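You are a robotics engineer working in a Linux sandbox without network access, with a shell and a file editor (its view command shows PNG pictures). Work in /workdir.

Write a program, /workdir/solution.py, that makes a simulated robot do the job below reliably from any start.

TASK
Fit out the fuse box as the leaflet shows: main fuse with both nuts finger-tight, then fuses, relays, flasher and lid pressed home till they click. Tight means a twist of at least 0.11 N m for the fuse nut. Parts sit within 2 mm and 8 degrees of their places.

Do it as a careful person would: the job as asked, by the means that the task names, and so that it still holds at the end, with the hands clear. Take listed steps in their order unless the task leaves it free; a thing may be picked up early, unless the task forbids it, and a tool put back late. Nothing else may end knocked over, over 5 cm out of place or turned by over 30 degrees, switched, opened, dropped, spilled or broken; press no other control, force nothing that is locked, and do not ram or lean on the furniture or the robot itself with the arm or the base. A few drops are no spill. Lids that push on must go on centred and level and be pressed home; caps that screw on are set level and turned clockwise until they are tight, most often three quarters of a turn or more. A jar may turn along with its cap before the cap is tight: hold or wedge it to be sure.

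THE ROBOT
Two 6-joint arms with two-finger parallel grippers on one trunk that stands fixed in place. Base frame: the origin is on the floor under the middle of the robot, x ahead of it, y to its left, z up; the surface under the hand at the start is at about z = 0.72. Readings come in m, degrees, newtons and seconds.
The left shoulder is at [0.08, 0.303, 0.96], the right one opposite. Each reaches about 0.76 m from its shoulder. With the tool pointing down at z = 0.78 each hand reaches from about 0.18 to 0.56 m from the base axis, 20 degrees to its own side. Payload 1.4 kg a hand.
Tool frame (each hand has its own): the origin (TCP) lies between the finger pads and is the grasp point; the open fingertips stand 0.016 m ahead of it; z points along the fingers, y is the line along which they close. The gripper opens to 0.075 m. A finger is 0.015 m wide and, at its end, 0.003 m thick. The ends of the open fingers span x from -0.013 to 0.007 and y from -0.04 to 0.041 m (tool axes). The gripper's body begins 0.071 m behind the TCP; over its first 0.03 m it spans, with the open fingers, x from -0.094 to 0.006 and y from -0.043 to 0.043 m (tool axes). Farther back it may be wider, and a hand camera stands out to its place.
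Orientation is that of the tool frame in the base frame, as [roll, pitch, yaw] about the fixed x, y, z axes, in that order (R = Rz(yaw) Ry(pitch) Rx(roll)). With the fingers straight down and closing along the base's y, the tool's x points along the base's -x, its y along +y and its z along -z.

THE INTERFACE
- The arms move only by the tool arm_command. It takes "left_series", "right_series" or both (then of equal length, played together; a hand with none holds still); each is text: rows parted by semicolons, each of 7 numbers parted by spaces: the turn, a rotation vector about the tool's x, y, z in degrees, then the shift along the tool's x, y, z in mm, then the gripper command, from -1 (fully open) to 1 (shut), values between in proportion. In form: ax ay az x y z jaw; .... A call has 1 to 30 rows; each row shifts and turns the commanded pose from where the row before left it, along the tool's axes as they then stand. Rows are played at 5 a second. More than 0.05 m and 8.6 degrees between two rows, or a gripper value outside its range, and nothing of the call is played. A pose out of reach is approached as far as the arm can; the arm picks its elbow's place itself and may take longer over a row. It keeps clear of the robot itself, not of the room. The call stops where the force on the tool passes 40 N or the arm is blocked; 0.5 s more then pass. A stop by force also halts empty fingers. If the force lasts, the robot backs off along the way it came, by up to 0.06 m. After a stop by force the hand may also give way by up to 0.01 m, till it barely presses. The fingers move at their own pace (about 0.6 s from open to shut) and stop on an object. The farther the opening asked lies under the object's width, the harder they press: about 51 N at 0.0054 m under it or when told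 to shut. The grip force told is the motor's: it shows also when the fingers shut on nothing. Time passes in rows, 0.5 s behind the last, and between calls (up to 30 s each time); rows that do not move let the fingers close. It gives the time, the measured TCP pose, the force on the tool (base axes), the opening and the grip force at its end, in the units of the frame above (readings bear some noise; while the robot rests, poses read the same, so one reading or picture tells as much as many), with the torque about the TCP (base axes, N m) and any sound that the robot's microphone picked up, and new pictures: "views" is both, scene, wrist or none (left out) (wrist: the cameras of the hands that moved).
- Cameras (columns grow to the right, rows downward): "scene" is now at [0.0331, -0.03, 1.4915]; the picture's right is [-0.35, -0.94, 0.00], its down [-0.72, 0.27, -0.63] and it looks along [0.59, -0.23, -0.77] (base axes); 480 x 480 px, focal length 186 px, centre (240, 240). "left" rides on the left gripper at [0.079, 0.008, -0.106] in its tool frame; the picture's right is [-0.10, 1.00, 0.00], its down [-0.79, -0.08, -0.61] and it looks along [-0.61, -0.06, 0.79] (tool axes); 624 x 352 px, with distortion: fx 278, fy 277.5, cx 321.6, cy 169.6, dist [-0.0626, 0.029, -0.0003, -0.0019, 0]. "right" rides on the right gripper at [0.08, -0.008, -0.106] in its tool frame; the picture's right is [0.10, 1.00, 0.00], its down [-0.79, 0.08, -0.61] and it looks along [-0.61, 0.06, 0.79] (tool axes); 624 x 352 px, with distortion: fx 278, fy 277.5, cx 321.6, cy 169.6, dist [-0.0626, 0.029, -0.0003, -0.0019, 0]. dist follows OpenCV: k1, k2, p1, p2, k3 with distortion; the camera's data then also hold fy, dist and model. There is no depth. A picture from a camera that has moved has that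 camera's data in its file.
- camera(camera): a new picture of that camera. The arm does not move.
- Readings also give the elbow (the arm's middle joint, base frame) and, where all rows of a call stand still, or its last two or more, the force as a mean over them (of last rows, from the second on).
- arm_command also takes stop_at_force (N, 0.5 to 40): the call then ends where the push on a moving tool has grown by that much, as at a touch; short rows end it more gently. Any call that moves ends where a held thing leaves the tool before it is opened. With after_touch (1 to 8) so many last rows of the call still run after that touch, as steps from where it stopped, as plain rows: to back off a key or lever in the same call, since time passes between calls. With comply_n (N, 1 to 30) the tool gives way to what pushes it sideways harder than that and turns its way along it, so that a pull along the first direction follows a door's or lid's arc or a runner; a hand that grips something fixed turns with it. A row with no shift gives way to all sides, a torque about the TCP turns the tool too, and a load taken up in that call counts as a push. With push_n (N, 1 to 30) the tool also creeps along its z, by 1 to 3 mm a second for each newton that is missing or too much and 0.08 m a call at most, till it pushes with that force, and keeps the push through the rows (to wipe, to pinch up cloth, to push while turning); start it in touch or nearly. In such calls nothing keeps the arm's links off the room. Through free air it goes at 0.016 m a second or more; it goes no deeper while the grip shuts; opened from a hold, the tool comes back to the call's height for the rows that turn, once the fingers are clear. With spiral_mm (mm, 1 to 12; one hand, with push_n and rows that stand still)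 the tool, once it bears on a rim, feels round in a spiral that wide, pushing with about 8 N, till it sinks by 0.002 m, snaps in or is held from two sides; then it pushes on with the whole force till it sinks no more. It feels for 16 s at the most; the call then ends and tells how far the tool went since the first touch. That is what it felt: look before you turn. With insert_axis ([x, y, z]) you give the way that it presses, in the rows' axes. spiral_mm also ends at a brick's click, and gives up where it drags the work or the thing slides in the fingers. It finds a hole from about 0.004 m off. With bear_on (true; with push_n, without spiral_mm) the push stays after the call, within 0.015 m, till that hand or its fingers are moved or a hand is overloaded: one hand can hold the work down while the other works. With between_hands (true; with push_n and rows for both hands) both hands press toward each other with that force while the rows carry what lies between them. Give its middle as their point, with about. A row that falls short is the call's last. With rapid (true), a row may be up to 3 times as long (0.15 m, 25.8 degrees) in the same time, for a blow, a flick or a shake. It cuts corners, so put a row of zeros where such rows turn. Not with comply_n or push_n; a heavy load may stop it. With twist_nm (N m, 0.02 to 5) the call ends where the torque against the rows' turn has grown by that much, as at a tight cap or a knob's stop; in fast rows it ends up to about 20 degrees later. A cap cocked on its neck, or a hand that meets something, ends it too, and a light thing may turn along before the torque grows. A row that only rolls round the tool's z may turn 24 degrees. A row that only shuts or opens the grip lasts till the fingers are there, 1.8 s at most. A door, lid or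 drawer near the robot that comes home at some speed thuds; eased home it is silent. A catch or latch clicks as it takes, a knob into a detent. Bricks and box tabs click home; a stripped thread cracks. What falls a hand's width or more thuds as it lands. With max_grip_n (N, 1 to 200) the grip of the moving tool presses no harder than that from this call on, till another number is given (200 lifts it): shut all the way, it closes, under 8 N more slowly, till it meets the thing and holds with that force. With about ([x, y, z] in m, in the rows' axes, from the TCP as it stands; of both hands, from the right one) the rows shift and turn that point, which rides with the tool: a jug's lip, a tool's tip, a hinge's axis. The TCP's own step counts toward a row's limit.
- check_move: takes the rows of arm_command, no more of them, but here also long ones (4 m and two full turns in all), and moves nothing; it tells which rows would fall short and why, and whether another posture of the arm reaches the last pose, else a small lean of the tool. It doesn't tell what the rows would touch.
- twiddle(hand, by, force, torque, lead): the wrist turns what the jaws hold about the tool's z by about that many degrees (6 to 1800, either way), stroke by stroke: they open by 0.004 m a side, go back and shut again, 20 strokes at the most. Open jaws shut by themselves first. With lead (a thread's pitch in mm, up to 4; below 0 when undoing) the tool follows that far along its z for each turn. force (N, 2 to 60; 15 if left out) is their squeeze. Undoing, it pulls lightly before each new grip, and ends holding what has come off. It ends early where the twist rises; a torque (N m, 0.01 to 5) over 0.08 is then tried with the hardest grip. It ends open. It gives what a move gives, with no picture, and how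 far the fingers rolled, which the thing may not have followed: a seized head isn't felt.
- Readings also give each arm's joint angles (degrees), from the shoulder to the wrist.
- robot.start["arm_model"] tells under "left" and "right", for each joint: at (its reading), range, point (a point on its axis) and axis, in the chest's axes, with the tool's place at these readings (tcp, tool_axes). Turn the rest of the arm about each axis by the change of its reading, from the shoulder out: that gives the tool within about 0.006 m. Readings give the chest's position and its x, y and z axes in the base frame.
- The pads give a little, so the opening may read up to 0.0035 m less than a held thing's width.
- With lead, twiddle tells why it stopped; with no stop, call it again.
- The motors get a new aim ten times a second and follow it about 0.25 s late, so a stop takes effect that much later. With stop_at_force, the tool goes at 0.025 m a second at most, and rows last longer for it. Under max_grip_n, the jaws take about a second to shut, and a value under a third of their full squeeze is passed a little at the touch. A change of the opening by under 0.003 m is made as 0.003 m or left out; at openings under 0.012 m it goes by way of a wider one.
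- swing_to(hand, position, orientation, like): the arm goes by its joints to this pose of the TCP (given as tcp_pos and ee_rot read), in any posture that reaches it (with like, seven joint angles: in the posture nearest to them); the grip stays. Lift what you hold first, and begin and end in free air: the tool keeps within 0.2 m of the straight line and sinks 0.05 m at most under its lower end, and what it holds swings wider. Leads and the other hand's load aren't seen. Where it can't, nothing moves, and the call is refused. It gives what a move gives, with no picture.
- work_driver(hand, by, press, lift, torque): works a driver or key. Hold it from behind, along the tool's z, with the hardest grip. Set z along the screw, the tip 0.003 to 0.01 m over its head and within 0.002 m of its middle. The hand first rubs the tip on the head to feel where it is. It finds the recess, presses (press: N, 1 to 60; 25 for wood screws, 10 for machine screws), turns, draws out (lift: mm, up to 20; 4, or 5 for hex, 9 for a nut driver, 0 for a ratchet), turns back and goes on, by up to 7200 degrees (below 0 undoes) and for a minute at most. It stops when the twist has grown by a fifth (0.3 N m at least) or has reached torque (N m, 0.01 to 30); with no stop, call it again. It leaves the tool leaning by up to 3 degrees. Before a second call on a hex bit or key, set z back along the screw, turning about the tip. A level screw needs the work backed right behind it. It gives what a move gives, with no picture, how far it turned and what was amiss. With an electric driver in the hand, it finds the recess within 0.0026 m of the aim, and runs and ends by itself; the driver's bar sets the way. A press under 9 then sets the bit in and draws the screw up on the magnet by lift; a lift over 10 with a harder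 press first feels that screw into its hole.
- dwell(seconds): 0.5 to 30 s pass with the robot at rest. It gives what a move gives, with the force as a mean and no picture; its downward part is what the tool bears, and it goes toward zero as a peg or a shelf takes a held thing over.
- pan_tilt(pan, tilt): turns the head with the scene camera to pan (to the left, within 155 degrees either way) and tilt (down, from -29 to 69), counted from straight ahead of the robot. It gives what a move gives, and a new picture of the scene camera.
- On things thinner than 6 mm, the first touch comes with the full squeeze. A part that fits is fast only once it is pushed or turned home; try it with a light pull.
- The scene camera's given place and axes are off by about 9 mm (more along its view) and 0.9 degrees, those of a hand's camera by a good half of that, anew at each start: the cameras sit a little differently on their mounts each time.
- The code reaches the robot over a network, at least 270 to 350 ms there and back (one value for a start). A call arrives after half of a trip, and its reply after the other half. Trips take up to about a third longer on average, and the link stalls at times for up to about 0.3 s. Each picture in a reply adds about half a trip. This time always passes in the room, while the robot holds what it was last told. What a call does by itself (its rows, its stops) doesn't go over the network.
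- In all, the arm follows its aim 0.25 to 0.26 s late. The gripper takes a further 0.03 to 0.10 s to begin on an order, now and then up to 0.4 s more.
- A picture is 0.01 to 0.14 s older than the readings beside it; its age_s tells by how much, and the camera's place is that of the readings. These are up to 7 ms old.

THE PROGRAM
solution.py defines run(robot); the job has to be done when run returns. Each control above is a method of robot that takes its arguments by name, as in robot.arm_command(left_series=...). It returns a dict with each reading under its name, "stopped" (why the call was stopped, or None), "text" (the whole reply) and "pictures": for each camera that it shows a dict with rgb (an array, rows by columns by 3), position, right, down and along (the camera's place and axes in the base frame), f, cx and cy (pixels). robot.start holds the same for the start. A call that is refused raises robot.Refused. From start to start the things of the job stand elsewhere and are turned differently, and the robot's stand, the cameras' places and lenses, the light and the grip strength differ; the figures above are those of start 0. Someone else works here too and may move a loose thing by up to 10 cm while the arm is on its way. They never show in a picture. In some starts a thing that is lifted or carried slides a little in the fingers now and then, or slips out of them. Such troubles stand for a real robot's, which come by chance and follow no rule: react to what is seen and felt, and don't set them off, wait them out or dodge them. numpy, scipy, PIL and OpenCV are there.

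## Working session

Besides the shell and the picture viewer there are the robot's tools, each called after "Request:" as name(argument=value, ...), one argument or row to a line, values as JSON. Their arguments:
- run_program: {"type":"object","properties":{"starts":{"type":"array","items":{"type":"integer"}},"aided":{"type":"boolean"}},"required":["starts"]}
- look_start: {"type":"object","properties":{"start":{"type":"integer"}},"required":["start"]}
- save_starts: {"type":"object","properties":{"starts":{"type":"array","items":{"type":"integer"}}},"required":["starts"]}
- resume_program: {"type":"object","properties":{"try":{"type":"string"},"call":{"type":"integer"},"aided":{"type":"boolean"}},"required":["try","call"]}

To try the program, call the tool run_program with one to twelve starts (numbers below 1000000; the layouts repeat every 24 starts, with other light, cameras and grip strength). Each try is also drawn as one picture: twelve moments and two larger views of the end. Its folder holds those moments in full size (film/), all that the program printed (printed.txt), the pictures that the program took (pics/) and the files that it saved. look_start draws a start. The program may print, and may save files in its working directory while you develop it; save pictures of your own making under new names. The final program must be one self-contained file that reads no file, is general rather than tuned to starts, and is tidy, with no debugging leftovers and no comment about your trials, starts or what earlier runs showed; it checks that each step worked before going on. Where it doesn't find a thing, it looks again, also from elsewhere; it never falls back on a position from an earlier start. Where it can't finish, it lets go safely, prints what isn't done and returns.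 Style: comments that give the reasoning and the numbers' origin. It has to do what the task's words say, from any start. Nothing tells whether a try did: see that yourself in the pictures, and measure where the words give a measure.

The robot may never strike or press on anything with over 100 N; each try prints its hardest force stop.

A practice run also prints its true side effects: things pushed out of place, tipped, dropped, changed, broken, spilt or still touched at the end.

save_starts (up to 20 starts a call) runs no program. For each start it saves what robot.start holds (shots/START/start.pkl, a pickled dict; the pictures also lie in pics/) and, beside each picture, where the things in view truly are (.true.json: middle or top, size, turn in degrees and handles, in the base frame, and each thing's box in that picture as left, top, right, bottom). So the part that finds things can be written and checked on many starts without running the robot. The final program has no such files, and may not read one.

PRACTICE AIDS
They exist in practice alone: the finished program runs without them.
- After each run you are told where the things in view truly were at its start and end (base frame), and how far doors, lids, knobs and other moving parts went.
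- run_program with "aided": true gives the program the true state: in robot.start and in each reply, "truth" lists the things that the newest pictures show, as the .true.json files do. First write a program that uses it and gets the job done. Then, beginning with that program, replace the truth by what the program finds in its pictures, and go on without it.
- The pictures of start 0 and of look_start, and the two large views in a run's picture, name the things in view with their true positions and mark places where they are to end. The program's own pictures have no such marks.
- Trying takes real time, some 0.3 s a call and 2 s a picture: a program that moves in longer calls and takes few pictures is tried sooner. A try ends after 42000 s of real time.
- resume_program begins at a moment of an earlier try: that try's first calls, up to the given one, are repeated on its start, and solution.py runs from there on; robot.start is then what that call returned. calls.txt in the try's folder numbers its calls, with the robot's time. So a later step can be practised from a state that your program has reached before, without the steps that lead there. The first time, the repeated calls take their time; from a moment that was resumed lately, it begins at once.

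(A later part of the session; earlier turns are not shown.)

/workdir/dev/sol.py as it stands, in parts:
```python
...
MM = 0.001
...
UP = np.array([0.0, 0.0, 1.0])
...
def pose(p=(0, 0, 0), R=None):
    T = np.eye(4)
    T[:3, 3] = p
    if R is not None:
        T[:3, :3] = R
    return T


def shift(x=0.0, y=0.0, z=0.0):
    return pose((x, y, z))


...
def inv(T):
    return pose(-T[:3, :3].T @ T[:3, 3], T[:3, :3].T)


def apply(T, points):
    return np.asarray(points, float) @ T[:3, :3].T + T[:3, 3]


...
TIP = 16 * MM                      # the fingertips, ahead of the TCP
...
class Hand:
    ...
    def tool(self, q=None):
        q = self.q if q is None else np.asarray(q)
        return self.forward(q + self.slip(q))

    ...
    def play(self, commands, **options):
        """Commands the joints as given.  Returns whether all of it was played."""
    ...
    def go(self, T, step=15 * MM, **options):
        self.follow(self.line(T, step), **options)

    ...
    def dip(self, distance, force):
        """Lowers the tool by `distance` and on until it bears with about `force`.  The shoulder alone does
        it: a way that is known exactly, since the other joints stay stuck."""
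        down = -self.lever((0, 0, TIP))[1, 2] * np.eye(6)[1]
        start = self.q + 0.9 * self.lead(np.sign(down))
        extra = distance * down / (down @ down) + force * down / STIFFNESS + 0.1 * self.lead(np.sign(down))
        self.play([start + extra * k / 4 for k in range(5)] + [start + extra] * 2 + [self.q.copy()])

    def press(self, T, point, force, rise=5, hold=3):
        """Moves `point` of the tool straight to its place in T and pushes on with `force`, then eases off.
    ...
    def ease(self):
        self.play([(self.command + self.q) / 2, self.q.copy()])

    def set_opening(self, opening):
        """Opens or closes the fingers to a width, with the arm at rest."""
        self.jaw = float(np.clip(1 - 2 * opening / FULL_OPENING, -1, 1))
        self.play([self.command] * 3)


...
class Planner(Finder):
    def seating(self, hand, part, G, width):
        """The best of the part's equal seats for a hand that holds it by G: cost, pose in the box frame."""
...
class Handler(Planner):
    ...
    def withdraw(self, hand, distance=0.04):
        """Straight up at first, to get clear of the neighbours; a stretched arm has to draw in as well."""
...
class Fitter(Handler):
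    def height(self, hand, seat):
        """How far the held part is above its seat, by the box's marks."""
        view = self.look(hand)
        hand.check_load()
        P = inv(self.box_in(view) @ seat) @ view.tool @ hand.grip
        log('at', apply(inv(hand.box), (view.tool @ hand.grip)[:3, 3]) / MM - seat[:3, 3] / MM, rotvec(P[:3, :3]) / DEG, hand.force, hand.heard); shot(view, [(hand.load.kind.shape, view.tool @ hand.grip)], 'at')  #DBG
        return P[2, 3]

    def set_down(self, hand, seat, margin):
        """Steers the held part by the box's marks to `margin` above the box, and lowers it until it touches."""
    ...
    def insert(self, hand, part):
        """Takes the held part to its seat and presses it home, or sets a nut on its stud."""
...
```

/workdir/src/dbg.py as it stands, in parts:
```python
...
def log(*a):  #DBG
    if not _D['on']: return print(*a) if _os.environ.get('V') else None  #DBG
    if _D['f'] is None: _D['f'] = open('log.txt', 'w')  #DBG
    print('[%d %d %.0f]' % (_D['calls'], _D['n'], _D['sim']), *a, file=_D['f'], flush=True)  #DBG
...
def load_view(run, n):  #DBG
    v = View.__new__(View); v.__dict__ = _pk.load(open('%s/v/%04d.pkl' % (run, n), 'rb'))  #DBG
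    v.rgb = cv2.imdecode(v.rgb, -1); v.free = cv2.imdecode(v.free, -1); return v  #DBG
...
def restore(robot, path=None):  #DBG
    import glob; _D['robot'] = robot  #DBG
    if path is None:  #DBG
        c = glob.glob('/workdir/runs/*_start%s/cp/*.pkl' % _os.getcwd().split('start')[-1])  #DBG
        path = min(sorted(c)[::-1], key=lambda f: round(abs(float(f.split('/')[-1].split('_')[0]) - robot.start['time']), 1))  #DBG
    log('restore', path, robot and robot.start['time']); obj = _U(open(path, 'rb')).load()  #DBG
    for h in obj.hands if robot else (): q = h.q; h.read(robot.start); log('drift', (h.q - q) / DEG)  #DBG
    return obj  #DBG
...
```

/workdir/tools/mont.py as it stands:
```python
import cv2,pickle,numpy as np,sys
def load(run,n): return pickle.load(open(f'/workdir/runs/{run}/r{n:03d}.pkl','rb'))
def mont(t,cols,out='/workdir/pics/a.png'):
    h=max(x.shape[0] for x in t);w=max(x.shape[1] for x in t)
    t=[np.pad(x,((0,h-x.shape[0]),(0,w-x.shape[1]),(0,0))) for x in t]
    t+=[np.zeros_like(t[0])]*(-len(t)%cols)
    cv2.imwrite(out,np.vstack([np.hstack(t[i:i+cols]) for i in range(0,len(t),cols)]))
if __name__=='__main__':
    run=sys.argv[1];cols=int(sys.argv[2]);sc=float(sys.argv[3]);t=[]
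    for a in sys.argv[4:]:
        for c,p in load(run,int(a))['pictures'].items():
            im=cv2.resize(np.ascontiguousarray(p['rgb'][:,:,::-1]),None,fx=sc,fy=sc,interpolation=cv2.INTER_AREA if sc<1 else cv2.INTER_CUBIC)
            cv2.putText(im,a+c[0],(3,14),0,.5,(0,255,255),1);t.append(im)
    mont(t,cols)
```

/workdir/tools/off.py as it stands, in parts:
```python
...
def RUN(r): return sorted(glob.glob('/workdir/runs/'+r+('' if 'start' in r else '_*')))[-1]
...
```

```bash
cd /workdir && for s in 11 19; do echo == $s; awk '/PICK lid|DRAG lid/{p=1} p' runs/033_start$s/log.txt | grep -v "settled\|checkpoint" | cut -c1-170 | head -60; done
```

```text
== 11
[509 173 1162] PICK lid left [0. 0. 1.] [0. 1. 0.] 20 0 0.0160 0.0660
[512 174 1171] locate lid 0.92 [ 1.88 -0.95 -0.08] [0.15 0.08 0.53]
[517 175 1179] locate lid 0.89 [ 0.19 -0.88 -0.13] [ 0.1   0.08 -0.7 ]
[520 175 1185] shut left 0.0495 0.0500
[522 176 1189] held left 0.76 [ 0.93 -0.18  0.06] [-0.35 -0.15  0.03]
[524 177 1196] held left 0.78 [-0.53  0.08 -0.04] [ 0.25 -2.28 -2.31]
[526 178 1199] box [1 4 5 6] [-0.87  1.96 -2.13 -0.08  0.    0.11]
[527 179 1201] box [1 4 5 6] [-0.51  2.76 -1.4  -0.09  0.04  0.2 ]
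[528 180 1203] box [1 4 5 6] [-0.5   2.73 -1.36 -0.05  0.05  0.25]
[529 181 1205] box [1 4 5 6] [-0.61  2.51 -1.2  -0.05  0.04  0.23]
[530 182 1206] box [1 4 5 6] [-0.66  2.86 -1.8  -0.07  0.02  0.27]
[531 183 1209] box [1 4 5 6] [-0.98  2.67 -1.69 -0.05  0.04  0.22]
[532 184 1210] box [1 4 5 6] [-0.62  2.65 -1.73 -0.01  0.05  0.23]
[533 185 1212] box [1 4 5 6] [-0.74  2.57 -1.34 -0.03  0.04  0.25]
[534 186 1214] box [1 4 5 6] [-0.8   2.51 -1.56 -0.02  0.06  0.24]
[535 187 1216] box [1 4 5 6] [-0.65  2.13 -1.17 -0.    0.06  0.29]
[536 188 1218] box [1 4 5 6] [-0.51  2.95 -1.44 -0.01  0.06  0.37]
[538 189 1221] box [1 4 5 6] [-0.71  2.82 -1.62 -0.03  0.07  0.28]
[538 189 1221] at [ 1.73 -1.02  6.3 ] [-0.09 -0.66  0.42] [-4.04  1.75 -0.74] 
[539 189 1224] pressed 5.0 [ 1.04 -0.26 11.62]
[541 190 1226] box [1 4 5 6] [-0.95  2.18 -1.76 -0.02  0.06  0.26]
[541 190 1226] at [ 1.67 -1.02  6.37] [-0.15 -0.67  0.39] [-3.09  0.65  1.97] 
[542 190 1229] pressed 12.0 [ 0.37  0.19 16.28]
[544 191 1232] box [1 4 5 6] [-1.1   2.06 -1.91 -0.05  0.06  0.22]
[544 191 1232] at [ 1.72 -1.02  6.21] [-0.15 -0.77  0.41] [-3.22  0.75  2.93] 
[546 192 1235] box [1 4 5 6] [-1.08  1.96 -1.78  0.01  0.02  0.18]
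[547 193 1237] box [1 4 5 6] [-0.63  2.91 -2.05 -0.09  0.04  0.19]
[548 194 1239] box [1 4 5 6] [-0.83  1.89 -1.82 -0.09  0.02  0.11]
[549 195 1241] box [1 4 5 6] [-1.24  1.46 -1.34 -0.05  0.07  0.15]
[550 196 1242] box [1 4 5 6] [-1.27  1.78 -1.46 -0.03  0.07  0.13]
[551 197 1244] box [1 4 5 6] [-1.14  1.77 -1.55 -0.05  0.04  0.13]
[552 198 1245] box [1 4 5 6] [-1.22  1.73 -1.41 -0.06  0.06  0.12]
[553 199 1247] box [1 4 5 6] [-1.38  1.58 -1.39 -0.07  0.05  0.16]
[554 200 1248] box [1 4 5 6] [-1.31  1.62 -1.59 -0.06  0.06  0.11]
[555 201 1250] box [1 4 5 6] [-1.27  1.38 -1.4  -0.07  0.03  0.07]
[556 202 1251] box [1 4 5 6] [-1.48  1.37 -1.52 -0.09  0.06  0.14]
[558 203 1255] box [1 4 5 6] [-1.21  2.18 -1.69 -0.07  0.06  0.12]
[558 203 1255] at [ 1.18 -0.35  6.31] [-0.26 -0.76  0.67] [-3.43  1.55 -1.27] 
[559 203 1258] pressed 5.0 [-1.51  0.68 10.4 ]
[561 204 1260] box [1 4 5 6] [-0.87  2.44 -1.55 -0.06  0.06  0.19]
[561 204 1260] at [ 1.18 -0.34  6.17] [-0.3  -0.87  0.67] [-3.23  0.88  2.22] 
[562 204 1263] pressed 12.0 [-0.15  0.06 17.46]
[564 205 1266] box [1 4 5 6] [-0.95  2.27 -2.16 -0.09  0.07  0.19]
[564 205 1266] at [ 1.12 -0.34  6.12] [-0.32 -1.    0.7 ] [-3.68  0.74  2.16] 
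[566 206 1269] box [1 4 5 6] [-0.88  2.26 -1.87 -0.07  0.01  0.11]
[567 207 1270] box [1 4 5 6] [-1.15  2.33 -1.51 -0.04  0.08  0.23]
[568 208 1272] box [1 4 5 6] [-0.95  1.94 -1.53 -0.03  0.03  0.21]
[570 209 1276] box [1 4 5 6] [-1.05  1.8  -1.37 -0.07  0.05  0.19]
[570 209 1276] at [ 2.3  -0.63  6.87] [-0.21 -0.02  0.45] [-0.97  0.12 -0.62] 
[571 209 1279] pressed 5.0 [ 0.11 -0.17 10.91]
[573 210 1281] box [1 4 5 6] [-1.26  1.89 -1.88 -0.06  0.05  0.16]
[573 210 1281] at [ 2.05 -0.87  6.55] [-0.02 -0.17  0.42] [-3.62  1.36  1.71] 
[574 210 1284] pressed 12.0 [ 0.3  -0.03 17.85]
[576 211 1286] box [1 4 5 6] [-0.98  1.84 -1.91 -0.05  0.07  0.19]
[576 211 1286] at [ 2.05 -0.74  6.34] [-0.11 -0.35  0.38] [-3.19  1.2   3.81] 
[578 212 1289] box [1 4 5 6] [-1.54  1.64 -1.49 -0.05  0.09  0.15]
[579 213 1291] box [1 4 5 6] [-0.19  3.67 -1.61 -0.13  0.05  0.22]
[580 214 1293] box [1 4 5 6] [-1.23  2.15 -1.31 -0.05  0.08  0.18]
[581 215 1294] box [1 4 5 6] [-1.2   1.57 -1.54 -0.02  0.04  0.18]
[582 216 1296] box [1 4 5 6] [-1.24  1.75 -1.74  0.02  0.08  0.19]
== 19
[621 260 1415] PICK lid left [-0. -0.  1.] [1. 0. 0.] 0 0 0.0160 0.0280
[625 261 1427] locate lid 0.93 [ 0.2   1.46 -0.07] [-0.19 -0.12  0.17]
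[630 262 1435] locate lid 0.90 [-0.72 -1.46  0.06] [ 0.19 -0.27 -0.05]
[641 262 1450] shut left 0.0138 0.0120
[643 263 1454] held left 0.82 [1.46 0.42 0.26] [-0.34  0.02 -0.22]
[643 263 1454] LAY lid [0.3  0.1  0.77] [-0. -0.  1.]
[649 263 1469] PICK lid right [0. 0. 1.] [1. 0. 0.] 20 0 0.0160 0.0280
[653 264 1483] locate lid 0.86 [ 2.   -0.92  0.02] [-0.32  0.05 -0.53]
[657 265 1490] locate lid 0.90 [-0.74  0.67  0.04] [ 0.28 -0.06  0.12]
[661 265 1497] shut right 0.0135 0.0120
[663 266 1500] held right 1.03 [ 0.83 -0.22  0.14] [-0.32 -0.4   0.16]
[665 267 1506] held right 0.96 [-0.04  0.13 -0.03] [-0.01 -0.35 -0.32]
[667 268 1509] box [ 1  7  8  9 10 11 12 13] [ 0.44 -1.83 -0.28 -0.07  0.12 -0.14]
[668 269 1510] box [ 5 10 11 12] [ 0.02 -2.46  0.52 -0.03  0.04 -0.22]
[669 270 1512] box [ 1  7  8  9 10 11 12 13] [-0.18 -1.5  -0.18 -0.08  0.14 -0.09]
[670 271 1514] box [ 1  7  8  9 10 11 12 13] [ 0.32 -1.55 -0.2  -0.02  0.19 -0.17]
[672 272 1517] box [ 1  7  8  9 10 11 12 13] [-0.13 -1.45 -0.67  0.01  0.12 -0.11]
[672 272 1517] at [2.29 1.42 6.1 ] [ 0.08 -0.11 -0.24] [-4.89 -1.71 -1.66] 
[673 272 1520] pressed 5.0 [-0.4  -0.64  6.93]
[675 273 1522] box [ 1  7  8  9 10 11 12 13] [-1.26 -0.9  -0.18 -0.21  0.12  0.02]
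[675 273 1522] at [3.32 2.19 4.43] [ 0.   -0.2  -0.22] [-5.6  -2.22 -1.76] 
[676 273 1525] pressed 12.0 [ 1.94 -0.38 17.  ]
[678 274 1527] box [ 1  7  8  9 10 11 12 13] [-0.75 -0.73 -0.58 -0.06  0.1  -0.02]
[678 274 1527] at [3.02 1.94 4.77] [ 0.1  -0.24 -0.21] [-2.03 -0.49  2.75] 
[680 275 1530] box [ 1  7  8  9 10 11 12 13] [-0.21 -1.   -0.2  -0.1   0.09 -0.09]
[681 276 1532] box [ 1  7  8  9 10 11 12 13] [-0.4  -0.86 -0.4  -0.04  0.21 -0.08]
[682 277 1533] box [ 1  7  8  9 10 11 12] [-0.8  -1.43  0.62 -0.16  0.09 -0.12]
[683 278 1535] box [ 1  7  8  9 10 11 12 13] [-0.57 -0.56  0.   -0.07  0.13 -0.  ]
[684 279 1536] box [ 1  7  8  9 10 11 12 13] [-0.62 -0.37  0.29 -0.05  0.11 -0.02]
[685 280 1538] box [ 1  7  8  9 10 11 12 13] [-0.85 -0.1  -0.01 -0.05  0.13  0.06]
[686 281 1539] box [ 1  7  8  9 10 11 12 13] [-1.3   0.45  0.07 -0.08  0.08  0.15]
[687 282 1540] box [ 1  7  8  9 10 11 12 13] [-0.37 -0.62 -0.17 -0.03  0.13 -0.02]
[688 283 1542] box [ 1  7  8  9 10 11 12] [-0.34 -1.13 -0.53 -0.06  0.08 -0.08]
[689 284 1544] box [ 1  7  8  9 10 11 12 13] [ 0.16 -1.45 -0.5  -0.05  0.15 -0.16]
[690 285 1546] box [ 1  7  8  9 10 11 12 13] [-0.45 -0.9  -0.46 -0.06  0.23 -0.03]
[692 286 1549] box [ 1  7  8  9 10 11 12 13] [-0.83 -1.84  0.44 -0.24 -0.15 -0.57]
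[692 286 1549] at [3.44 2.27 4.53] [ 0.18 -0.27  0.79] [-1.74 -0.69 -1.04] 
[693 286 1552] pressed 5.0 [ 1.71 -0.07  9.45]
[695 287 1554] box [ 1  7  8  9 10 11 12 13] [-1.41  0.31 -0.45 -0.08  0.18  0.12]
[695 287 1554] at [3.07 1.22 4.72] [0.29 0.05 0.21] [-2.73 -1.03  1.29] 
[696 287 1557] pressed 12.0 [ 0.32 -0.95 13.05]
[698 288 1559] box [ 1  7  8  9 10 11 12 13] [-1.34 -1.34  0.3  -0.36 -0.08 -0.36]
[698 288 1559] at [4.03 2.24 3.71] [ 0.15 -0.3   0.63] [-4.27 -1.74 -0.05] 
[699 288 1562] pressed 20.0 [-1.05 -0.85 22.03]
[701 289 1565] box [ 1  7  8  9 10 11 12 13] [-1.2  -1.63 -0.22 -0.31  0.03 -0.3 ]
[701 289 1565] at [4.27 2.22 3.83] [ 0.33 -0.43  0.48] [-5.59 -2.16  0.93] 
[703 290 1568] box [ 1  7  8  9 10 11 12 13] [-0.57 -0.55 -0.27 -0.09  0.11  0.01]
[704 291 1569] box [ 1  7  8  9 10 11 12 13] [-0.77 -0.22 -0.19 -0.05  0.14  0.07]
[705 292 1571] box [ 1  7  8  9 10 11 12 13] [-1.27  0.35 -0.23 -0.01  0.14  0.08]
[706 293 1572] box [ 1  7  8  9 10 11 12 13] [-0.47 -0.75 -0.28 -0.03  0.12 -0.05]
[707 294 1573] box [ 1  7  8  9 10 11 12 13] [-0.98  0.13 -0.25 -0.04  0.17  0.07]
[708 295 1575] box [ 1  7  8  9 10 11 12 13] [-0.92  0.42 -0.07 -0.07  0.13  0.14]
[709 296 1576] box [ 1  7  8  9 10 11 12 13] [-1.34  0.33 -0.45 -0.07  0.15  0.13]
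[710 297 1578] box [ 1  7  8  9 10 11 12 13] [-0.78  0.17 -0.13 -0.06  0.14  0.07]
[711 298 1579] box [ 1  7  8  9 10 11 12 13] [-1.01  0.5  -0.05 -0.07  0.16  0.06]
[712 299 1580] box [ 1  7  8  9 10 11 12 13] [-0.8   0.28 -0.04 -0.05  0.11  0.08]
[713 300 1582] box [ 1  7  8  9 10 11 12 13] [-0.51 -0.16 -0.18 -0.06  0.16  0.05]
[715 301 1585] box [ 1  7  8  9 10 11 12 13] [-0.58 -0.98 -0.58 -0.09  0.23 -0.02]
[715 301 1585] at [2.5  1.09 4.76] [ 0.28  0.09 -0.35] [-4.27 -1.54 -0.19] 
[716 301 1588] pressed 5.0 [ 0.56 -0.17  9.28]
```

```bash
cd /workdir && for s in 11 19 16; do echo == $s; awk '/PICK lid|DRAG lid/{p=1} p' runs/033_start$s/log.txt | grep " at \|TROUBLE\|held\|PICK\|RESULT" | sed -E 's/ +/ /g' | cut -c1-110 | tail -n +5 | awk 'NR%2==0 || !/ at /' | head -22; done; grep -n "lid" runs/031*/log.txt | head -20
```

```text
== 11
[544 191 1232] at [ 1.72 -1.02 6.21] [-0.15 -0.77 0.41] [-3.22 0.75 2.93] 
[561 204 1260] at [ 1.18 -0.34 6.17] [-0.3 -0.87 0.67] [-3.23 0.88 2.22] 
[570 209 1276] at [ 2.3 -0.63 6.87] [-0.21 -0.02 0.45] [-0.97 0.12 -0.62] 
[576 211 1286] at [ 2.05 -0.74 6.34] [-0.11 -0.35 0.38] [-3.19 1.2 3.81] 
[593 224 1315] at [-0.62 -0.76 6.24] [-0.56 -0.98 0.58] [-3.99 1.7 0.39] 
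[604 231 1334] at [0.63 1.39 8.08] [-0.38 0.04 0.34] [-3.99 1.93 -0.91] 
[610 233 1345] at [1.84 0.6 6.23] [-0.44 -0.38 0.31] [-3.54 0.78 2.2 ] 
[627 246 1373] at [ 1.28 -0.8 6.33] [-0.28 -0.32 0.44] [-4.06 1.57 -1.2 ] 
[636 251 1388] at [ 2.89 -0.19 6.17] [-0.2 -0.03 0.45] [-1.04 0.29 -1.18] 
[642 253 1398] at [ 2.62 -0.14 6.02] [-0.35 -0.35 0.47] [-3.75 0.88 1.18] 
[659 266 1428] at [-0.48 -1.43 5.93] [-0.45 -0.19 0.3 ] [-3.42 0.98 2.44] 
[662 267 1434] TROUBLE the lid did not go in
[679 270 1472] PICK lid left [0. 0. 1.] [0. 1. 0.] 20 0 0.0160 0.0660
[695 273 1502] held left 0.86 [-0.04 0.37 0.08] [-0.21 0.14 0.62]
[697 274 1510] held left 0.81 [0.42 0.1 0.07] [-0.38 -0.75 -2.03]
[705 280 1523] at [0.86 0.11 6.73] [-0.21 0.04 -0.14] [-3.29 1.5 -0.6 ] 
[711 282 1533] at [ 0.65 -0.06 5.42] [-0.04 -0.1 -0.15] [-2.22 0.85 3.67] 
[725 292 1557] at [ 1. -0.61 5.54] [ 0. 0.28 -0.01] [-3.6 0.63 1.87] 
[742 305 1584] at [ 1.7 -0.97 5.71] [0.11 0.45 0.03] [-2.1 0.52 0.97] 
[748 307 1595] at [ 1.77 -1.01 5.84] [0.11 0.54 0.06] [-3.49 0.58 0.69] 
[761 316 1616] at [-1.07 -0.41 5.84] [ 0.06 0.3 -0. ] [-3.75 1.54 -0.7 ] 
[773 324 1636] at [0.28 1.77 5.76] [0.08 0.28 0.2 ] [-1.12 0.31 -0.72] 
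== 19
[665 267 1506] held right 0.96 [-0.04 0.13 -0.03] [-0.01 -0.35 -0.32]
[672 272 1517] at [2.29 1.42 6.1 ] [ 0.08 -0.11 -0.24] [-4.89 -1.71 -1.66] 
[678 274 1527] at [3.02 1.94 4.77] [ 0.1 -0.24 -0.21] [-2.03 -0.49 2.75] 
[695 287 1554] at [3.07 1.22 4.72] [0.29 0.05 0.21] [-2.73 -1.03 1.29] 
[701 289 1565] at [4.27 2.22 3.83] [ 0.33 -0.43 0.48] [-5.59 -2.16 0.93] 
[718 302 1590] at [2.59 1.07 4.75] [ 0.26 0.08 -0.36] [-2.28 -0.29 3.54] 
[729 309 1608] at [1. 1.87 5.88] [0.35 0.14 0.31] [-4.76 -1.73 -1.87] 
[735 311 1618] at [2.25 2.64 4.75] [0.3 0.19 0.27] [-2.83 -1.33 2.89] 
[748 320 1638] at [1.04 3.17 3.62] [0.4 0.09 0.06] [-5.16 -2.33 -0.88] 
[754 322 1648] at [0.68 4.23 1.67] [ 0.71 0.08 -0.36] [-5.57 -2.01 0.48] 
[760 324 1659] at [0.56 4.69 1.57] [ 1.38 -0.47 -0.4 ] [-7.41 -3.28 2.21] 
== 16
[390 135 996] held right 0.73 [-0.18 -0.12 0.01] [-2.33 -0.34 0.13]
[397 140 1008] at [1.61 0.69 7.13] [-0.35 -0.56 -0.33] [1.23 0.62 1.07] 
[403 142 1019] at [1.86 0.76 6.63] [-0.31 -0.59 -0.3 ] [0.81 2.12 6.78] 
[413 148 1037] at [1.32 0.4 7.31] [-0.35 -0.02 -0.04] [1.15 1.55 4.24] 
[426 157 1060] at [ 2.53 -0.22 7.01] [-0.39 -0.27 -0.19] [1.24 0.64 1.84] 
[432 159 1071] at [ 2.57 -0.3 6.73] [-0.47 -0.25 -0.2 ] [1.39 2.2 6.57] 
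[449 172 1102] at [-0.85 -1.17 0.78] [-0.24 -0.64 -0.18] [1.87 0.35 3.15] 
[455 174 1112] at [-0.53 -1.28 0.21] [-0.3 -0.7 -0.13] [2.59 1.55 6.82] 
[461 176 1124] at [-0.25 -1.4 -0.13] [-0.35 -0.68 -0.12] [2.39 1.11 7.67] 
[461 176 1124] TROUBLE the lid did not click
[481 179 1172] PICK lid right [0. 0. 1.] [1. 0. 0.] 0 0 0.0160 0.0280
[495 181 1205] TROUBLE the right arm was stopped: None
[507 184 1233] PICK lid right [0. 0. 1.] [-1. 0. 0.] 0 0 0.0160 0.0280
[529 187 1281] held right 0.69 [ 0.63 -0.07 0.09] [ 0.12 -0.18 0.07]
[531 188 1288] held right 0.73 [ 0.05 -0.16 0.05] [-2.38 -0.18 0.16]
[543 196 1309] at [ 0.98 -0.37 6.83] [ 0.37 0.65 -0.31] [0.19 0.28 0.63] 
[553 202 1326] at [0.53 0.82 6.96] [ 0.34 0. -0.07] [-0.99 0.17 0.23] 
[559 204 1337] at [0.6 0.75 6.81] [ 0.37 0.07 -0.06] [0.73 1.22 3.94] 
[570 211 1358] at [ 1.89 -0.22 6.37] [ 0.34 0.53 -0.34] [-0.16 -0.03 1.84] 
[580 217 1376] at [-1.17 -1.12 3.11] [ 0.18 0.65 -0.33] [-1.53 -0.25 -0.81] 
[586 219 1387] at [-1.36 -1.27 2.29] [ 0.28 0.76 -0.39] [-2.74 -0.74 1.6 ] 
[592 221 1398] at [-1.57 -1.09 1.79] [ 0.11 0.74 -0.33] [-1.46 -0.03 7.34] 
runs/031_start13/log.txt:13:[109 52 302] cand dark lid 0.55 [ 321.39 -358.66   23.  ] True
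runs/031_start13/log.txt:14:[109 52 302] cand dark lid 0.43 [-302.69   54.2    23.  ] False
runs/031_start13/log.txt:15:[109 52 302] cand dark lid 0.34 [-199.41 -235.57   23.13] False
runs/031_start13/log.txt:56:[159 76 446] cand dark lid 0.43 [-302.69   54.2    23.  ] True
runs/031_start13/log.txt:57:[159 76 446] cand dark lid 0.15 [-283.88  -44.5    23.  ] False
runs/031_start13/log.txt:58:[159 76 446] cand dark lid 0.00 [-289.1   300.22   23.25] False
runs/031_start13/log.txt:129:[226 107 649] FOUND lid 0.43 [ 0.2  -0.06  0.77] [0. 0. 1.]
runs/031_start13/log.txt:262:[483 202 1176] PICK lid right [-0. -0.  1.] [ 0. -1.  0.] -40 0 0.0112 0.0660
runs/031_start13/log.txt:263:[486 203 1185] locate lid 0.03 [-13.84   2.11   0.85] [ 0.56 -0.28  2.72]
runs/031_start13/log.txt:264:[486 203 1185] TROUBLE the lid is not where it was
runs/031_start13/log.txt:265:[493 206 1204] cand dark lid 0.87 [ 47.85 241.63  23.05] True
runs/031_start13/log.txt:266:[493 206 1204] cand dark lid 0.24 [-74.8  258.32  23.  ] False
runs/031_start13/log.txt:267:[493 206 1204] cand dark lid 0.20 [-318.31   68.38   23.01] False
runs/031_start13/log.txt:268:[493 206 1204] cand dark lid 0.12 [-313.43  165.64   22.91] False
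runs/031_start13/log.txt:269:[498 207 1224] cand dark lid 0.96 [ 50.78 235.06  22.85] True
runs/031_start13/log.txt:270:[498 207 1224] cand dark lid 0.00 [-123.72  180.74   22.99] False
runs/031_start13/log.txt:271:[498 207 1224] FOUND lid 0.96 [0.57 0.08 0.77] [-0.  0.  1.]
runs/031_start13/log.txt:272:[498 207 1224] PICK lid right [0. 0. 1.] [-1.  0.  0.] 48 0 0.0160 0.0280
runs/031_start13/log.txt:273:[503 208 1242] locate lid 0.73 [-1.27  3.86  0.23] [-0.08 -0.16 -0.25]
runs/031_start13/log.txt:275:[506 209 1248] locate lid 0.75 [ 0.38  3.7  -0.37] [ 0.95 -0.4  -0.49]
```

```bash
cd /workdir && cat tools/vv tools/off.py; tools/vv 033_start19 2 267 272 289 301
```

```text
#!/usr/bin/env python3
# vv RUN cols n1 n2 ... -> pics/a.png (whole views)
import sys,glob,pickle,cv2,numpy as np;sys.path.insert(0,'/workdir/tools');from mont import mont
ims=[]
for a in sys.argv[3:]:
    r,n=a.split(':') if ':' in a else (sys.argv[1],a)
    run=sorted(glob.glob('/workdir/runs/'+r+('' if 'start' in r else '_*')))[-1]
    d=pickle.load(open('%s/v/%04d.pkl'%(run,int(n)),'rb'));im=np.ascontiguousarray(cv2.imdecode(d['rgb'],-1)[:,:,::-1]);im=cv2.resize(im,(624,352));cv2.putText(im,n+d['side'][0],(4,16),0,.5,(0,255,255));ims.append(im)
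mont(ims,int(sys.argv[2]))
import sys,glob,pickle,re,time;sys.path[:0]=['/workdir/dev','/workdir/tools']
from sol import *
import sol
from mont import mont
def RUN(r): return sorted(glob.glob('/workdir/runs/'+r+('' if 'start' in r else '_*')))[-1]
def state(run,name,k=0): return sol.restore(None,sorted(glob.glob(RUN(run)+'/cp/*%s*.pkl'%name))[k])
def views(r,run,ns):
    V=[]
    for n in ns:
        v=load_view(RUN(run),n)
        if v.side=='scene': continue
        v.hand=r.hands[v.side=='right'];V.append(v)
    return V
def survey_of(run):
    """state after calibration and the first survey's views"""
    if run.startswith('017'):
        import smos
        V,box,H=smos.survey_views(RUN(run))
        class Rb: start=pickle.load(open(RUN(run)+'/start.pkl','rb'))
        r=Fitter(Rb); r.hands=[H['left'],H['right']]; r.box=box
        for v in V: v.free=v.free.copy()
        return r,V
    L=open(RUN(run)+'/log.txt').read().splitlines(); k=[i for i,l in enumerate(L) if 'checkpoint calibrated' in l][0]
    a=int(L[k].split()[1]); b=int([l for l in L[k:] if ' cand ' in l][0].split()[1])
    r=state(run,'calibrated'); r.parts=parts_list(); return r,views(r,run,range(a+1,b+1))
ALL=['017_start%d'%s for s in (3,7,9,10,11,14,16,18,19,20,23)]+['031_start%d'%s for s in (4,13,15,22)]
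def found(run):
    r,V=survey_of(run); r.leaflet,T=pickle.load(open('/workdir/dev/found%s.pkl'%run.split('start')[-1],'rb'))
    for p,t in zip(r.parts,T): p.T=t
    return r,V
```

View /workdir/pics/a.png

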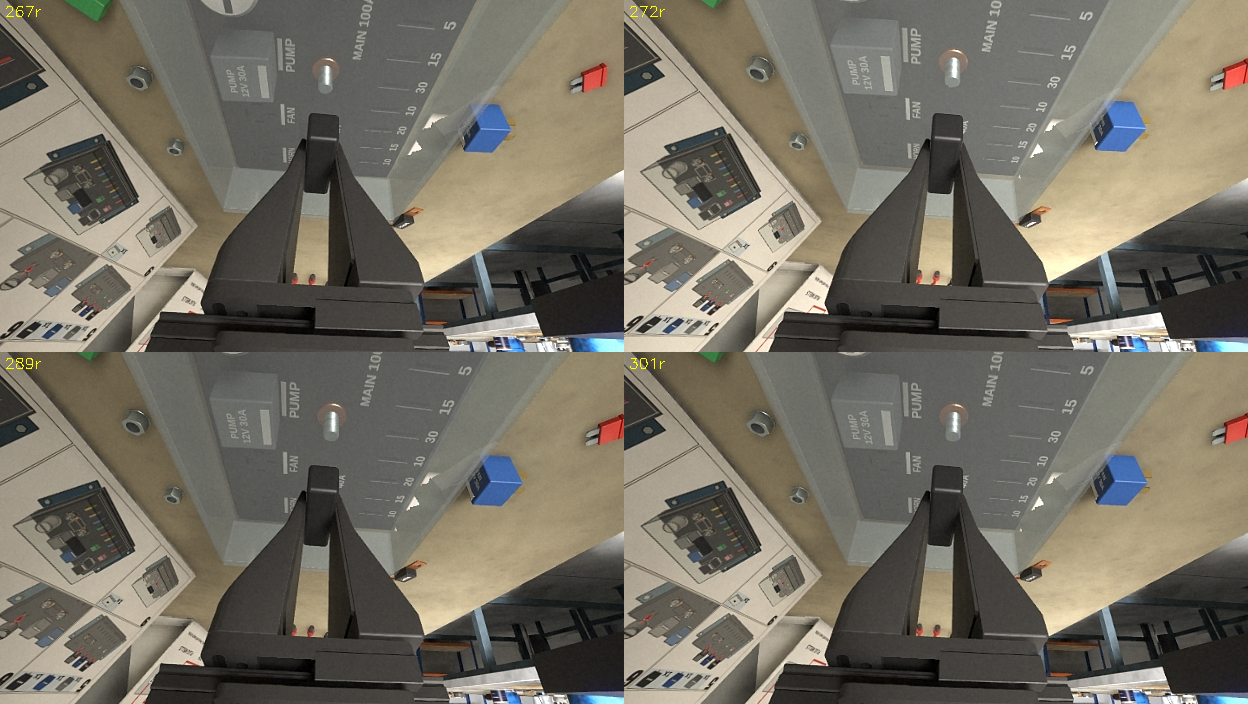

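```bash
cd /workdir && grep -l "RESULT lid" runs/*/log.txt; for r in $(grep -l "RESULT lid" runs/*/log.txt); do awk '/above lid/{p=1} p' $r | grep " at \|pressed\|TROUBLE\|RESULT" | sed -E 's/ +/ /g' | cut -c1-130 | head -12; done; awk '$1>=440 && $1<=462' runs/033_start16/trace.txt | sed -E 's/ +/ /g' | cut -c1-210 | grep -v kick; awk '$1>=493 && $1<=496' runs/033_start16/trace.txt | sed -E 's/ +/ /g' | cut -c1-400
```

```text
runs/031_start13/log.txt
runs/031_start15/log.txt
[536 223 1306] at [-2.26 -8.57 11.84 0.55 0.89 0.03] [ 3.44 -0.16 0.59] 
[537 223 1309] pressed 5.0 [-1.88 -3.48 15.21]
[539 224 1312] at [-2.14 -7.22 11.32 1.51 0.43 -0.01] [ 2.87 -0.28 1.32] 
[540 224 1314] pressed 12.0 [-2.26 -4.67 22.16]
[542 225 1317] at [-4.73 -7.99 10.91 2.82 -1.07 0.02] [3.74 1.07 0.36] 
[543 225 1320] pressed 22.0 [ 0.56 -1.36 24.94]
[545 226 1323] at [-6.44 -6.42 10.42 3.93 -2.57 -0.33] [ 3.03 -0.25 1.83] 
[546 226 1326] pressed 32.0 [ 1.13 -0.24 33.09]
[548 227 1329] at [-4.07 -8.42 10.43 4.75 -3.16 0.14] [ 1.3 -0.07 4.11] 
[562 239 1356] at [-2.03 1.25 13.51 -0.01 -0.4 0.32] [2.87 0.49 0.95] 
[563 239 1358] pressed 5.0 [ 0.51 -3.89 14.83]
[565 240 1361] at [-1.96 6.4 10.38 0.68 -0.85 0.66] [3.01 0.4 2.86] 
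440 1085.2 1222/53 send r tip [ 500.65 -206.87 790.99] q [ 18.23 46.7 77.8 49. 91.6 -58.82] F [ 1.3 1. -1. ] M [-0.05 -0.01 -0.01] op 0.0138 54.8 
441 1086.9 1227/54 send r tip [ 500.62 -207.08 790.94] q [ 18.21 46.7 77.81 49. 91.6 -58.78] F [ 0.9 0.7 -1.8] M [-0.02 0.06 0. ] op 0.0138 53.5 
442 1088.4 1231/54 send r tip [ 500.56 -207.04 791.15] q [ 18.21 46.66 77.84 49. 91.6 -58.78] F [ 0.8 1. -1.3] M [-0.02 0. -0.01] op 0.0138 53.9 
443 1090.1 1235/54 send r tip [ 500.56 -206.99 791.2 ] q [ 18.22 46.65 77.83 49. 91.6 -58.78] F [ 1.5 0.3 -1.5] M [-0.02 -0.01 0. ] op 0.0138 53.7 
444 1092.1 1241/54 send r tip [ 500.91 -206.77 792.56] q [ 18.23 46.49 77.79 49.09 91.6 -58.82] F [-0.9 -0.2 -2.2] M [-0.03 0.01 -0.02] op 0.0138 53.8 
445 1094.8 1246/54 send r tip [ 500.02 -207.18 789.5 ] q [ 18.24 46.91 77.8 49.02 91.63 -58.83] F [ 1.1 0.1 -0.7] M [ 0.04 -0.08 -0.02] op 0.0138 53.8 
446 1095.9 1248/54 send r tip [ 500.02 -207.18 789.5 ] q [ 18.24 46.91 77.8 49.02 91.63 -58.83] F [ 0.6 0.64 -1.17] M [ 0. -0.01 0.01] op 0.0138 54.2 
447 1098.9 1254/54 send r tip [ 499.71 -206.58 784.1 ] q [ 18.15 47.43 78.11 48.28 91.19 -58.9 ] F [ 0.43 -0.51 6.88] M [ 0.15 0.46 -0.01] op 0.0138 54.5 
448 1100.3 1258/54 send r tip [ 500.45 -207.19 786.45] q [ 18.08 47.19 77.98 48.48 91.29 -58.88] F [2.5 0. 3.7] M [ 0.1 0.42 -0.04] op 0.0138 54.0 
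449 1101.5 1261/54 send r tip [ 500.45 -207.19 786.5 ] q [ 18.08 47.18 77.98 48.49 91.29 -58.88] F [1.87 0.35 3.15] M [ 0.13 0.34 -0.05] op 0.0138 53.8 
450 1104.6 1269/54 send r tip [ 500.05 -206.32 783.29] q [ 18.11 47.52 78.12 48.12 91.04 -58.91] F [2.57 0.42 8.79] M [-0.03 0.63 -0.02] op 0.0138 54.1 
451 1105.9 1272/54 send r tip [ 500.51 -207.18 786.08] q [ 18.09 47.22 78.02 48.41 91.29 -58.93] F [3.1 1.3 5.8] M [ 0.04 0.55 -0.09] op 0.0138 53.9 
452 1107.0 1275/54 send r tip [ 500.52 -207.17 786.14] q [ 18.09 47.21 78.02 48.41 91.29 -58.93] F [1.7 0.87 4.39] M [ 0.05 0.41 -0.07] op 0.0138 53.9 
453 1110.0 1282/54 send r tip [ 499.51 -205.98 780.97] q [ 18.1 47.75 78.23 47.9 90.84 -59.01] F [ 3.98 1.27 16.36] M [-0.19 1.05 -0.18] op 0.0138 53.6 
454 1111.3 1284/54 send r tip [ 500.66 -207.48 785.72] q [ 18. 47.21 78.1 48.29 91.19 -59.02] F [3.3 1.2 6.1] M [-0.11 0.68 -0.1 ] op 0.0138 54.0 
455 1112.5 1286/54 send r tip [ 500.71 -207.48 785.78] q [ 18. 47.2 78.1 48.29 91.19 -59.02] F [2.59 1.55 6.82] M [-0.01 0.62 -0.1 ] op 0.0138 54.1 
456 1115.4 1293/54 send r tip [ 497.45 -205.95 777.78] q [ 18.15 47.99 78.59 47.69 90.74 -58.99] F [ 5.8 1.32 22.32] M [-0.25 1.44 -0.27] op 0.0138 53.9 
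457 1116.8 1296/54 send r tip [ 500.42 -206.71 785.32] q [ 18.11 47.21 78.19 48.18 91.18 -59.02] F [1.4 1.3 7.3] M [-0.13 0.71 -0.14] op 0.0138 54.3 
458 1118.0 1299/54 send r tip [ 500.51 -206.76 785.37] q [ 18.12 47.24 78.13 48.23 91.23 -59.02] F [1.71 1.11 7.43] M [-0.03 0.71 -0.08] op 0.0138 54.3 
459 1121.0 1306/54 send r tip [ 497.02 -205.77 775.32] q [ 18.16 48.31 78.61 47.51 90.63 -58.99] F [ 5.58 1.39 27.72] M [-0.24 1.54 -0.32] op 0.0138 54.1 
460 1122.7 1309/54 send r tip [ 500.81 -207.09 784.94] q [ 18.02 47.32 78.09 48.18 91.13 -59.01] F [1.7 1.1 8.2] M [ 0.02 0.47 -0.06] op 0.0138 54.2 
461 1123.8 1312/54 send r tip [ 500.82 -207.09 784.99] q [ 18.02 47.31 78.09 48.19 91.13 -59.01] F [2.39 1.11 7.67] M [ 0.04 0.52 -0.06] op 0.0138 54.1 
462 1125.2 1315/54 send l tip [260.7 420.11 935.36] q [-29.57 -0. 110.71 67.52 93.07 -1.18] F [ 0.2 -0.5 -0.2] M [-0.01 0.01 -0.01] op 0.0627 0.1 
493 1202.0 1408/57 send r tip [347.23 77.02 771.21] q [ 59.79 53.84 68.01 52.99 89.31 -77.4 ] F [ 0.41 0.36 -0.14] M [0.02 0.01 0.01] op 0.0288 0.1 
494 1203.9 1410/57 send r tip [345.42 75.4 763.04] q [ 59.89 54.68 68.39 52.39 89.29 -77.41] F [ 0.3 -0.5 0.2] M [ 0.01 -0.04 0.03] op 0.0288 0.0 stopped in row 4 (right hand): the force on the tool passed its limit at 40 N (the readings are from after the stop); the commanded pose is now the measured one stops so far: 1, the hardest at 40 N stopped in row 4 (right hand): the force on the tool pas
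495 1205.0 1412/57 rebase r tip [345.3 75.4 763.31] q [ 59.9 54.63 68.42 52.4 89.29 -77.4 ] F [ 0. -0.5 0.8] M [ 0.05 -0.04 -0.01] op 0.0288 0.1 stops so far: 1, the hardest at 40 N
496 1206.1 1414/57 send l tip [263.4 424.05 937.13] q [-30.11 -0.23 110.36 66.95 93.02 -1.2 ] F [ 0.8 0.2 -0.9] M [-0.02 0.05 0.03] op 0.0627 0.0 stops so far: 1, the hardest at 40 N
```

```bash
cd /workdir && for r in runs/031_start15/log.txt runs/031_start13/log.txt; do echo $r; awk '/PICK lid/{p=1} p' $r | grep " at \|pressed\|TROUBLE\|RESULT\|PICK" | sed -E 's/ +/ /g' | cut -c1-130 | tail -12; done; grep -h "heard" runs/0[0-3]*/trace.txt | grep -o "heard.*" | cut -c1-60 | sed -E 's/[0-9.]+/N/g' | sort | uniq -c | sort -rn | head; ls runs/031_start15 runs/033_start16; cat runs/033_start16/printed.txt | head
```

```text
runs/031_start15/log.txt
[160 76 437] PICK lid right [-0. -0. 1.] [0. 1. 0.] -40 0 0.0112 0.0660
[163 77 458] TROUBLE the lid is not where it was
[173 81 492] PICK lid right [0. 0. 1.] [-1. 0. 0.] 20 0 0.0160 0.0280
[190 83 530] TROUBLE the fingers missed the lid
[200 87 556] PICK lid left [-0. -0. 1.] [ 0. -1. 0.] -40 0 0.0112 0.0660
[206 88 570] TROUBLE the left arm was stopped: None
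[208 88 573] TROUBLE the left arm was stopped: None
[219 92 615] PICK lid right [0. 0. 1.] [1. 0. 0.] 10 0 0.0160 0.0280
[238 94 654] TROUBLE the fingers missed the lid
[435 186 1169] TROUBLE the lid was not found
[435 186 1169] RESULT lid False
runs/031_start13/log.txt
[938 421 2128] pressed 12.0 [-1.7 0.9 6.1]
[940 422 2131] at [ 0.81 6.37 11.28 -1.38 -0.61 1.56] [-0.55 0.3 4.97] 
[941 422 2134] pressed 22.0 [ 1.06 -0.34 27.85]
[943 423 2136] at [ 0.7 6.36 11.11 -1.26 -0.82 1.56] [3.19 2.7 5.78] 
[944 423 2139] pressed 32.0 [-3.84 -3.16 35.25]
[946 424 2142] at [ 0.88 6.38 11. -1.43 -0.38 1.58] [-3.46 -0.58 6.2 ] 
[960 436 2167] at [ 0.09 0.48 10.67 -0.57 -0.77 1.11] [0.7 0.84 2.8 ] 
[961 436 2170] pressed 5.0 [ 1.03 -0.53 13.9 ]
[963 437 2173] at [ 0.79 -1.89 8.46 -0.89 -0.66 0.92] [-1.51 -1.29 4.34] 
[964 437 2176] pressed 12.0 [-0.6 -1.99 19.76]
[966 438 2178] at [ 0.71 -2.75 7.58 -1.07 -0.7 0.95] [1.54 1.82 5.04] heard: snap
[968 439 2183] RESULT lid True
     11 heard: snap
      3 heard: snap hardest press of base, trunk or arm so far: N N
      1 heard: thud stopped in row N (right hand): the held thing l
      1 heard: snap stops so far: N, the hardest at N N
      1 heard: snap stops so far: N
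runs/031_start15:
calls.txt
cp
film.png
log.txt
printed.txt
s
solution.py
trace.txt
v

runs/033_start16:
calls.txt
cp
film
film.png
h
log.txt
pics
printed.txt
s
solution.py
trace.txt
v
```

```bash
cd /workdir && python3 - <<'E'
import json,glob
for s in range(24):
    for f in sorted(glob.glob('shots/%d/pics/*.true.json'%s)):
        d=json.load(open(f))
        L=d if isinstance(d,list) else d.get('things',d)
        r=[t for t in L if 'lid' in str(t.get('name'))]
        if r: print(s,{k:v for k,v in r[0].items() if k not in('box',)}); break
E
awk '$1>=578 && $1<=600' runs/033_start16/trace.txt | sed -E 's/ +/ /g' | cut -c1-170 | awk '{print $1,$8,$9,$10,$18,$19,$20,$21,$22,$23}' | tail -22; tools/cp 033_start16
```

```text
0 {'name': 'fuse box lid', 'centre': [0.673, 0.062, 0.749], 'size': [0.197, 0.142, 0.059], 'yaw': -178.0, 'tilt': 0, 'foot_top_z': [0.72, 0.779]}
8 {'name': 'fuse box lid', 'centre': [0.608, 0.154, 0.749], 'size': [0.197, 0.142, 0.059], 'yaw': -18.0, 'tilt': 0, 'foot_top_z': [0.72, 0.779]}
579 499.64 -205.92 789.38] -58.93] F [-0.5 0.1 1.1] M
580 499.46 -206.42 789.49] -58.91] F [-1.53 -0.25 -0.81] M
581 499.39 -205.69 785.94] -58.9 ] F [-1.12 1.13 6.15]
582 499.21 -206.27 788.14] -58.91] F [-3.2 -0.1 2.1] M
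583 499.02 -206.33 788.05] -58.91] F [-3.05 -0.01 1.91] M
584 498.9 -204.81 783.92] -58.91] F [-1.77 0.61 12.54] M
585 499.1 -206.02 787.82] -58.9 ] F [-3.1 -0.6 1.8]
586 499.08 -206.07 787.86] -58.9 ] F [-2.74 -0.74 1.6
587 498.56 -204.51 781.51] -58.91] F [-2.86 -0.2 20.07] M
588 499.2 -206.18 787.55] -58.91] F [-2.1 -0.9 2.7] M
589 499.33 -206.24 787.62] -58.92] F [-0.87 -0.43 4.16] M
590 495.75 -205.26 776.58] -58.91] F [-4.26 0.39 26.73] M
591 499.25 -205.79 786.91] -58.92] F [-1.5 -0.7 6.8] M
592 499.26 -205.89 786.97] -58.88] F [-1.46 -0.03 7.34] M
593 494.73 -205.23 772.91] -58.79] F [-1.93 1.72 31.51] M
594 499.4 -205.96 786.16] -58.87] F [-0.5 -1.1 3.7] M
595 499.45 -205.97 786.22] -58.87] F [-0.12 -0.4 3.38] M
596 428.18 941.24] q [ 0.7 0.2 -0.2] M [
597 428.18 941.24] q [ 0.04 0.25 -0.13] M [
598 499.94 -206.53 787.49] -58.9 ] F [2.8 0. 2.7]
599 500.13 -206.5 830.3 91.21 -58.97] F [-1.4 -0.5 -1.1]
600 76.83 790.43] q ] F [-1.5 -0.7 -1.2] M
033_start16 55 0000165.1_calibrated
033_start16 159 0000453.5_found
033_start16 239 0000660.0_above_40_A_cartridge
033_start16 267 0000711.9_done_40_A_cartridge
033_start16 324 0000847.7_above_flasher
033_start16 346 0000888.5_done_flasher
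033_start16 394 0000995.9_above_lid
033_start16 465 0001123.8_trouble
033_start16 499 0001205.0_trouble
033_start16 535 0001287.8_above_lid
033_start16 599 0001403.7_trouble
```

```bash
cd /workdir && awk '$1>=380 && $1<=530' runs/033_start16/trace.txt | grep " r tip" | sed -E 's/ +/ /g; s/\[ /[/g' | awk '{o=$0; sub(/.* op /,"",o); split(o,a," "); if (a[1]!=last) print $1,$7,$8,$9,$11,$12,$13,$14,$15,$16,a[1]; last=a[1]}'; python3 - <<'E'
import sys;sys.path.insert(0,'tools')
from off import *
ims=[]
for run,n in (('033_start16',140),('033_start16',176),('031_start13',438),('033_start11',189)):
    v=load_view(RUN(run),n); ims.append(np.ascontiguousarray(np.clip(v.rgb[:,:,::-1]*1.4,0,255).astype(np.uint8)))
mont(ims,2)
E
```

```text
380 [334.4 78.07 766.54] [52.21 57.92 61.5 54.97 89.59 42.1 0.0276
386 [333.69 77.03 763.22] [52.22 58.4 61.41 55. 89.59 42.01] 0.0138
473 [337.3 84.75 764.93] [50.51 53. 71.6 52.11 88.9 93.69] 0.0258
482 [261.26 -422.15 937.68] [-32.97 -1.79 111.72 64.92 90.15 -4.53] 0.0288
527 [346.03 78.75 763.27] [60.1 54.69 68.3 51.79 89.47 -77.3 0.0138
```

View /workdir/pics/a.png

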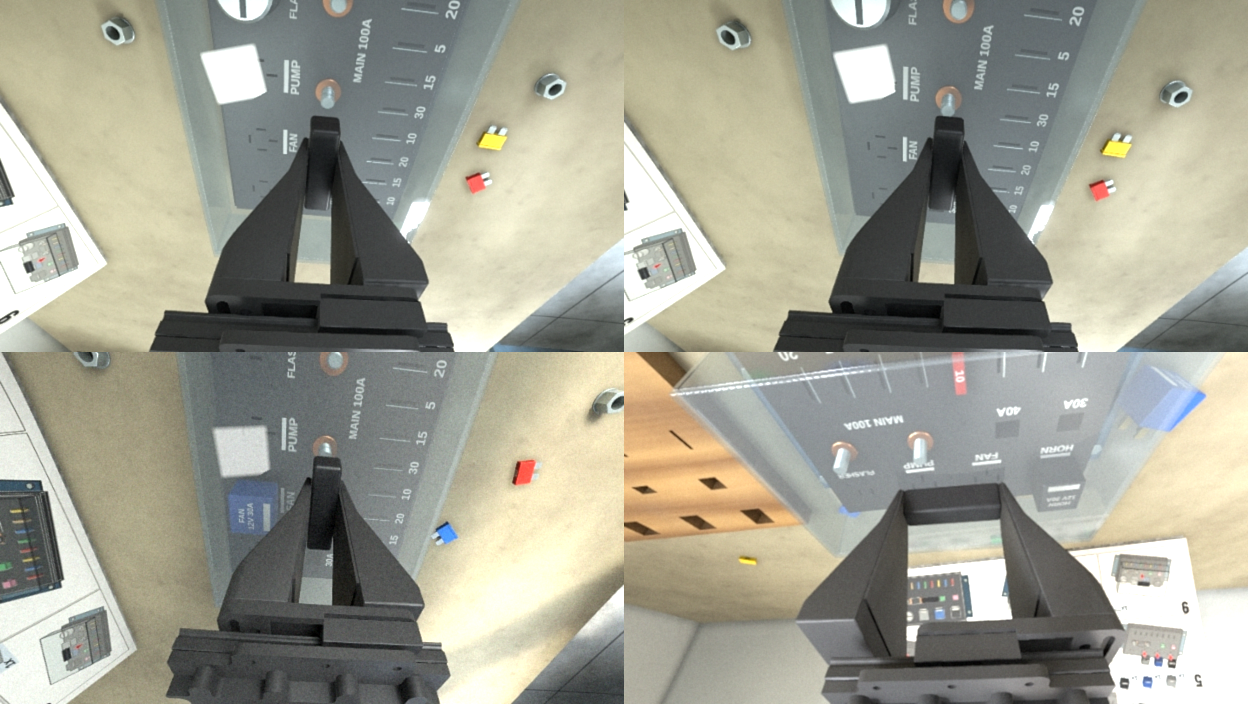

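```bash
cd /workdir && cat > dev/e13.py <<'E'

def tr(r,h,tag):
    h.play([h.command],views='both')
    t=[x for x in (h.reply.get('truth') or []) if 'lid' in x['name']]
    log('TRUTH',tag,[(x['centre'],x['yaw'],x['tilt'],x['foot_top_z']) for x in t],h.heard,h.force)
def run(robot):
    r=restore(robot); h=[h for h in r.hands if h.load][0]; part=h.load; kind=part.kind
    robot.pan_tilt(pan=-20,tilt=55)
    seat=r.seating(h,part,inv(h.grip),h.opening)[1]; kind.entry=7*MM
    tr(r,h,'above')
    for dx,dy in ((3,2),(-1.5,-1.2),(-2.5,-1.2)):
        r.set_down(h,shift(dx*MM,dy*MM)@seat,2*MM); z=r.height(h,seat); tr(r,h,'down %.1f'%(z/MM))
        if z<4*MM: break
    foot=apply(h.grip,(0,0,kind.shape.low[2]))
    for f in (5,12):
        h.press(shift(z=-2*MM)@h.tool(),foot,-f*UP); tr(r,h,'press %d'%f); h.ease(); r.height(h,seat)
    h.set_opening(h.opening+0.008); h.load=None; part.T=r.box@seat; tr(r,h,'released')
    T=h.tool(); r.withdraw(h,0.03); h.set_opening(0.0); tr(r,h,'away')
    for x,y,z in ((0,0,54),(-55,0,38),(55,0,38),(0,80,38),(0,-80,38)):
        P=pose(apply(h.box,np.array([x,y,z])*MM),T[:3,:3])@shift(z=-TIP)
        h.go(pose(P[:3,3]*(1,1,0)+UP*(T[2,3]+0.04),T[:3,:3])); h.go(shift(z=6*MM)@P); h.dip(6*MM,2)
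        for f in (10,20,30):
            h.press(shift(z=-1*MM)@h.tool(),(0,0,TIP),-f*UP); tr(r,h,'finger %d %d %d'%(x,y,f)); h.ease()
        h.go(pose(P[:3,3]*(1,1,0)+UP*(T[2,3]+0.04),T[:3,:3]))
        if 'snap' in h.heard: break
E
tools/build dev/e13.py
```

```text
(no output)
```

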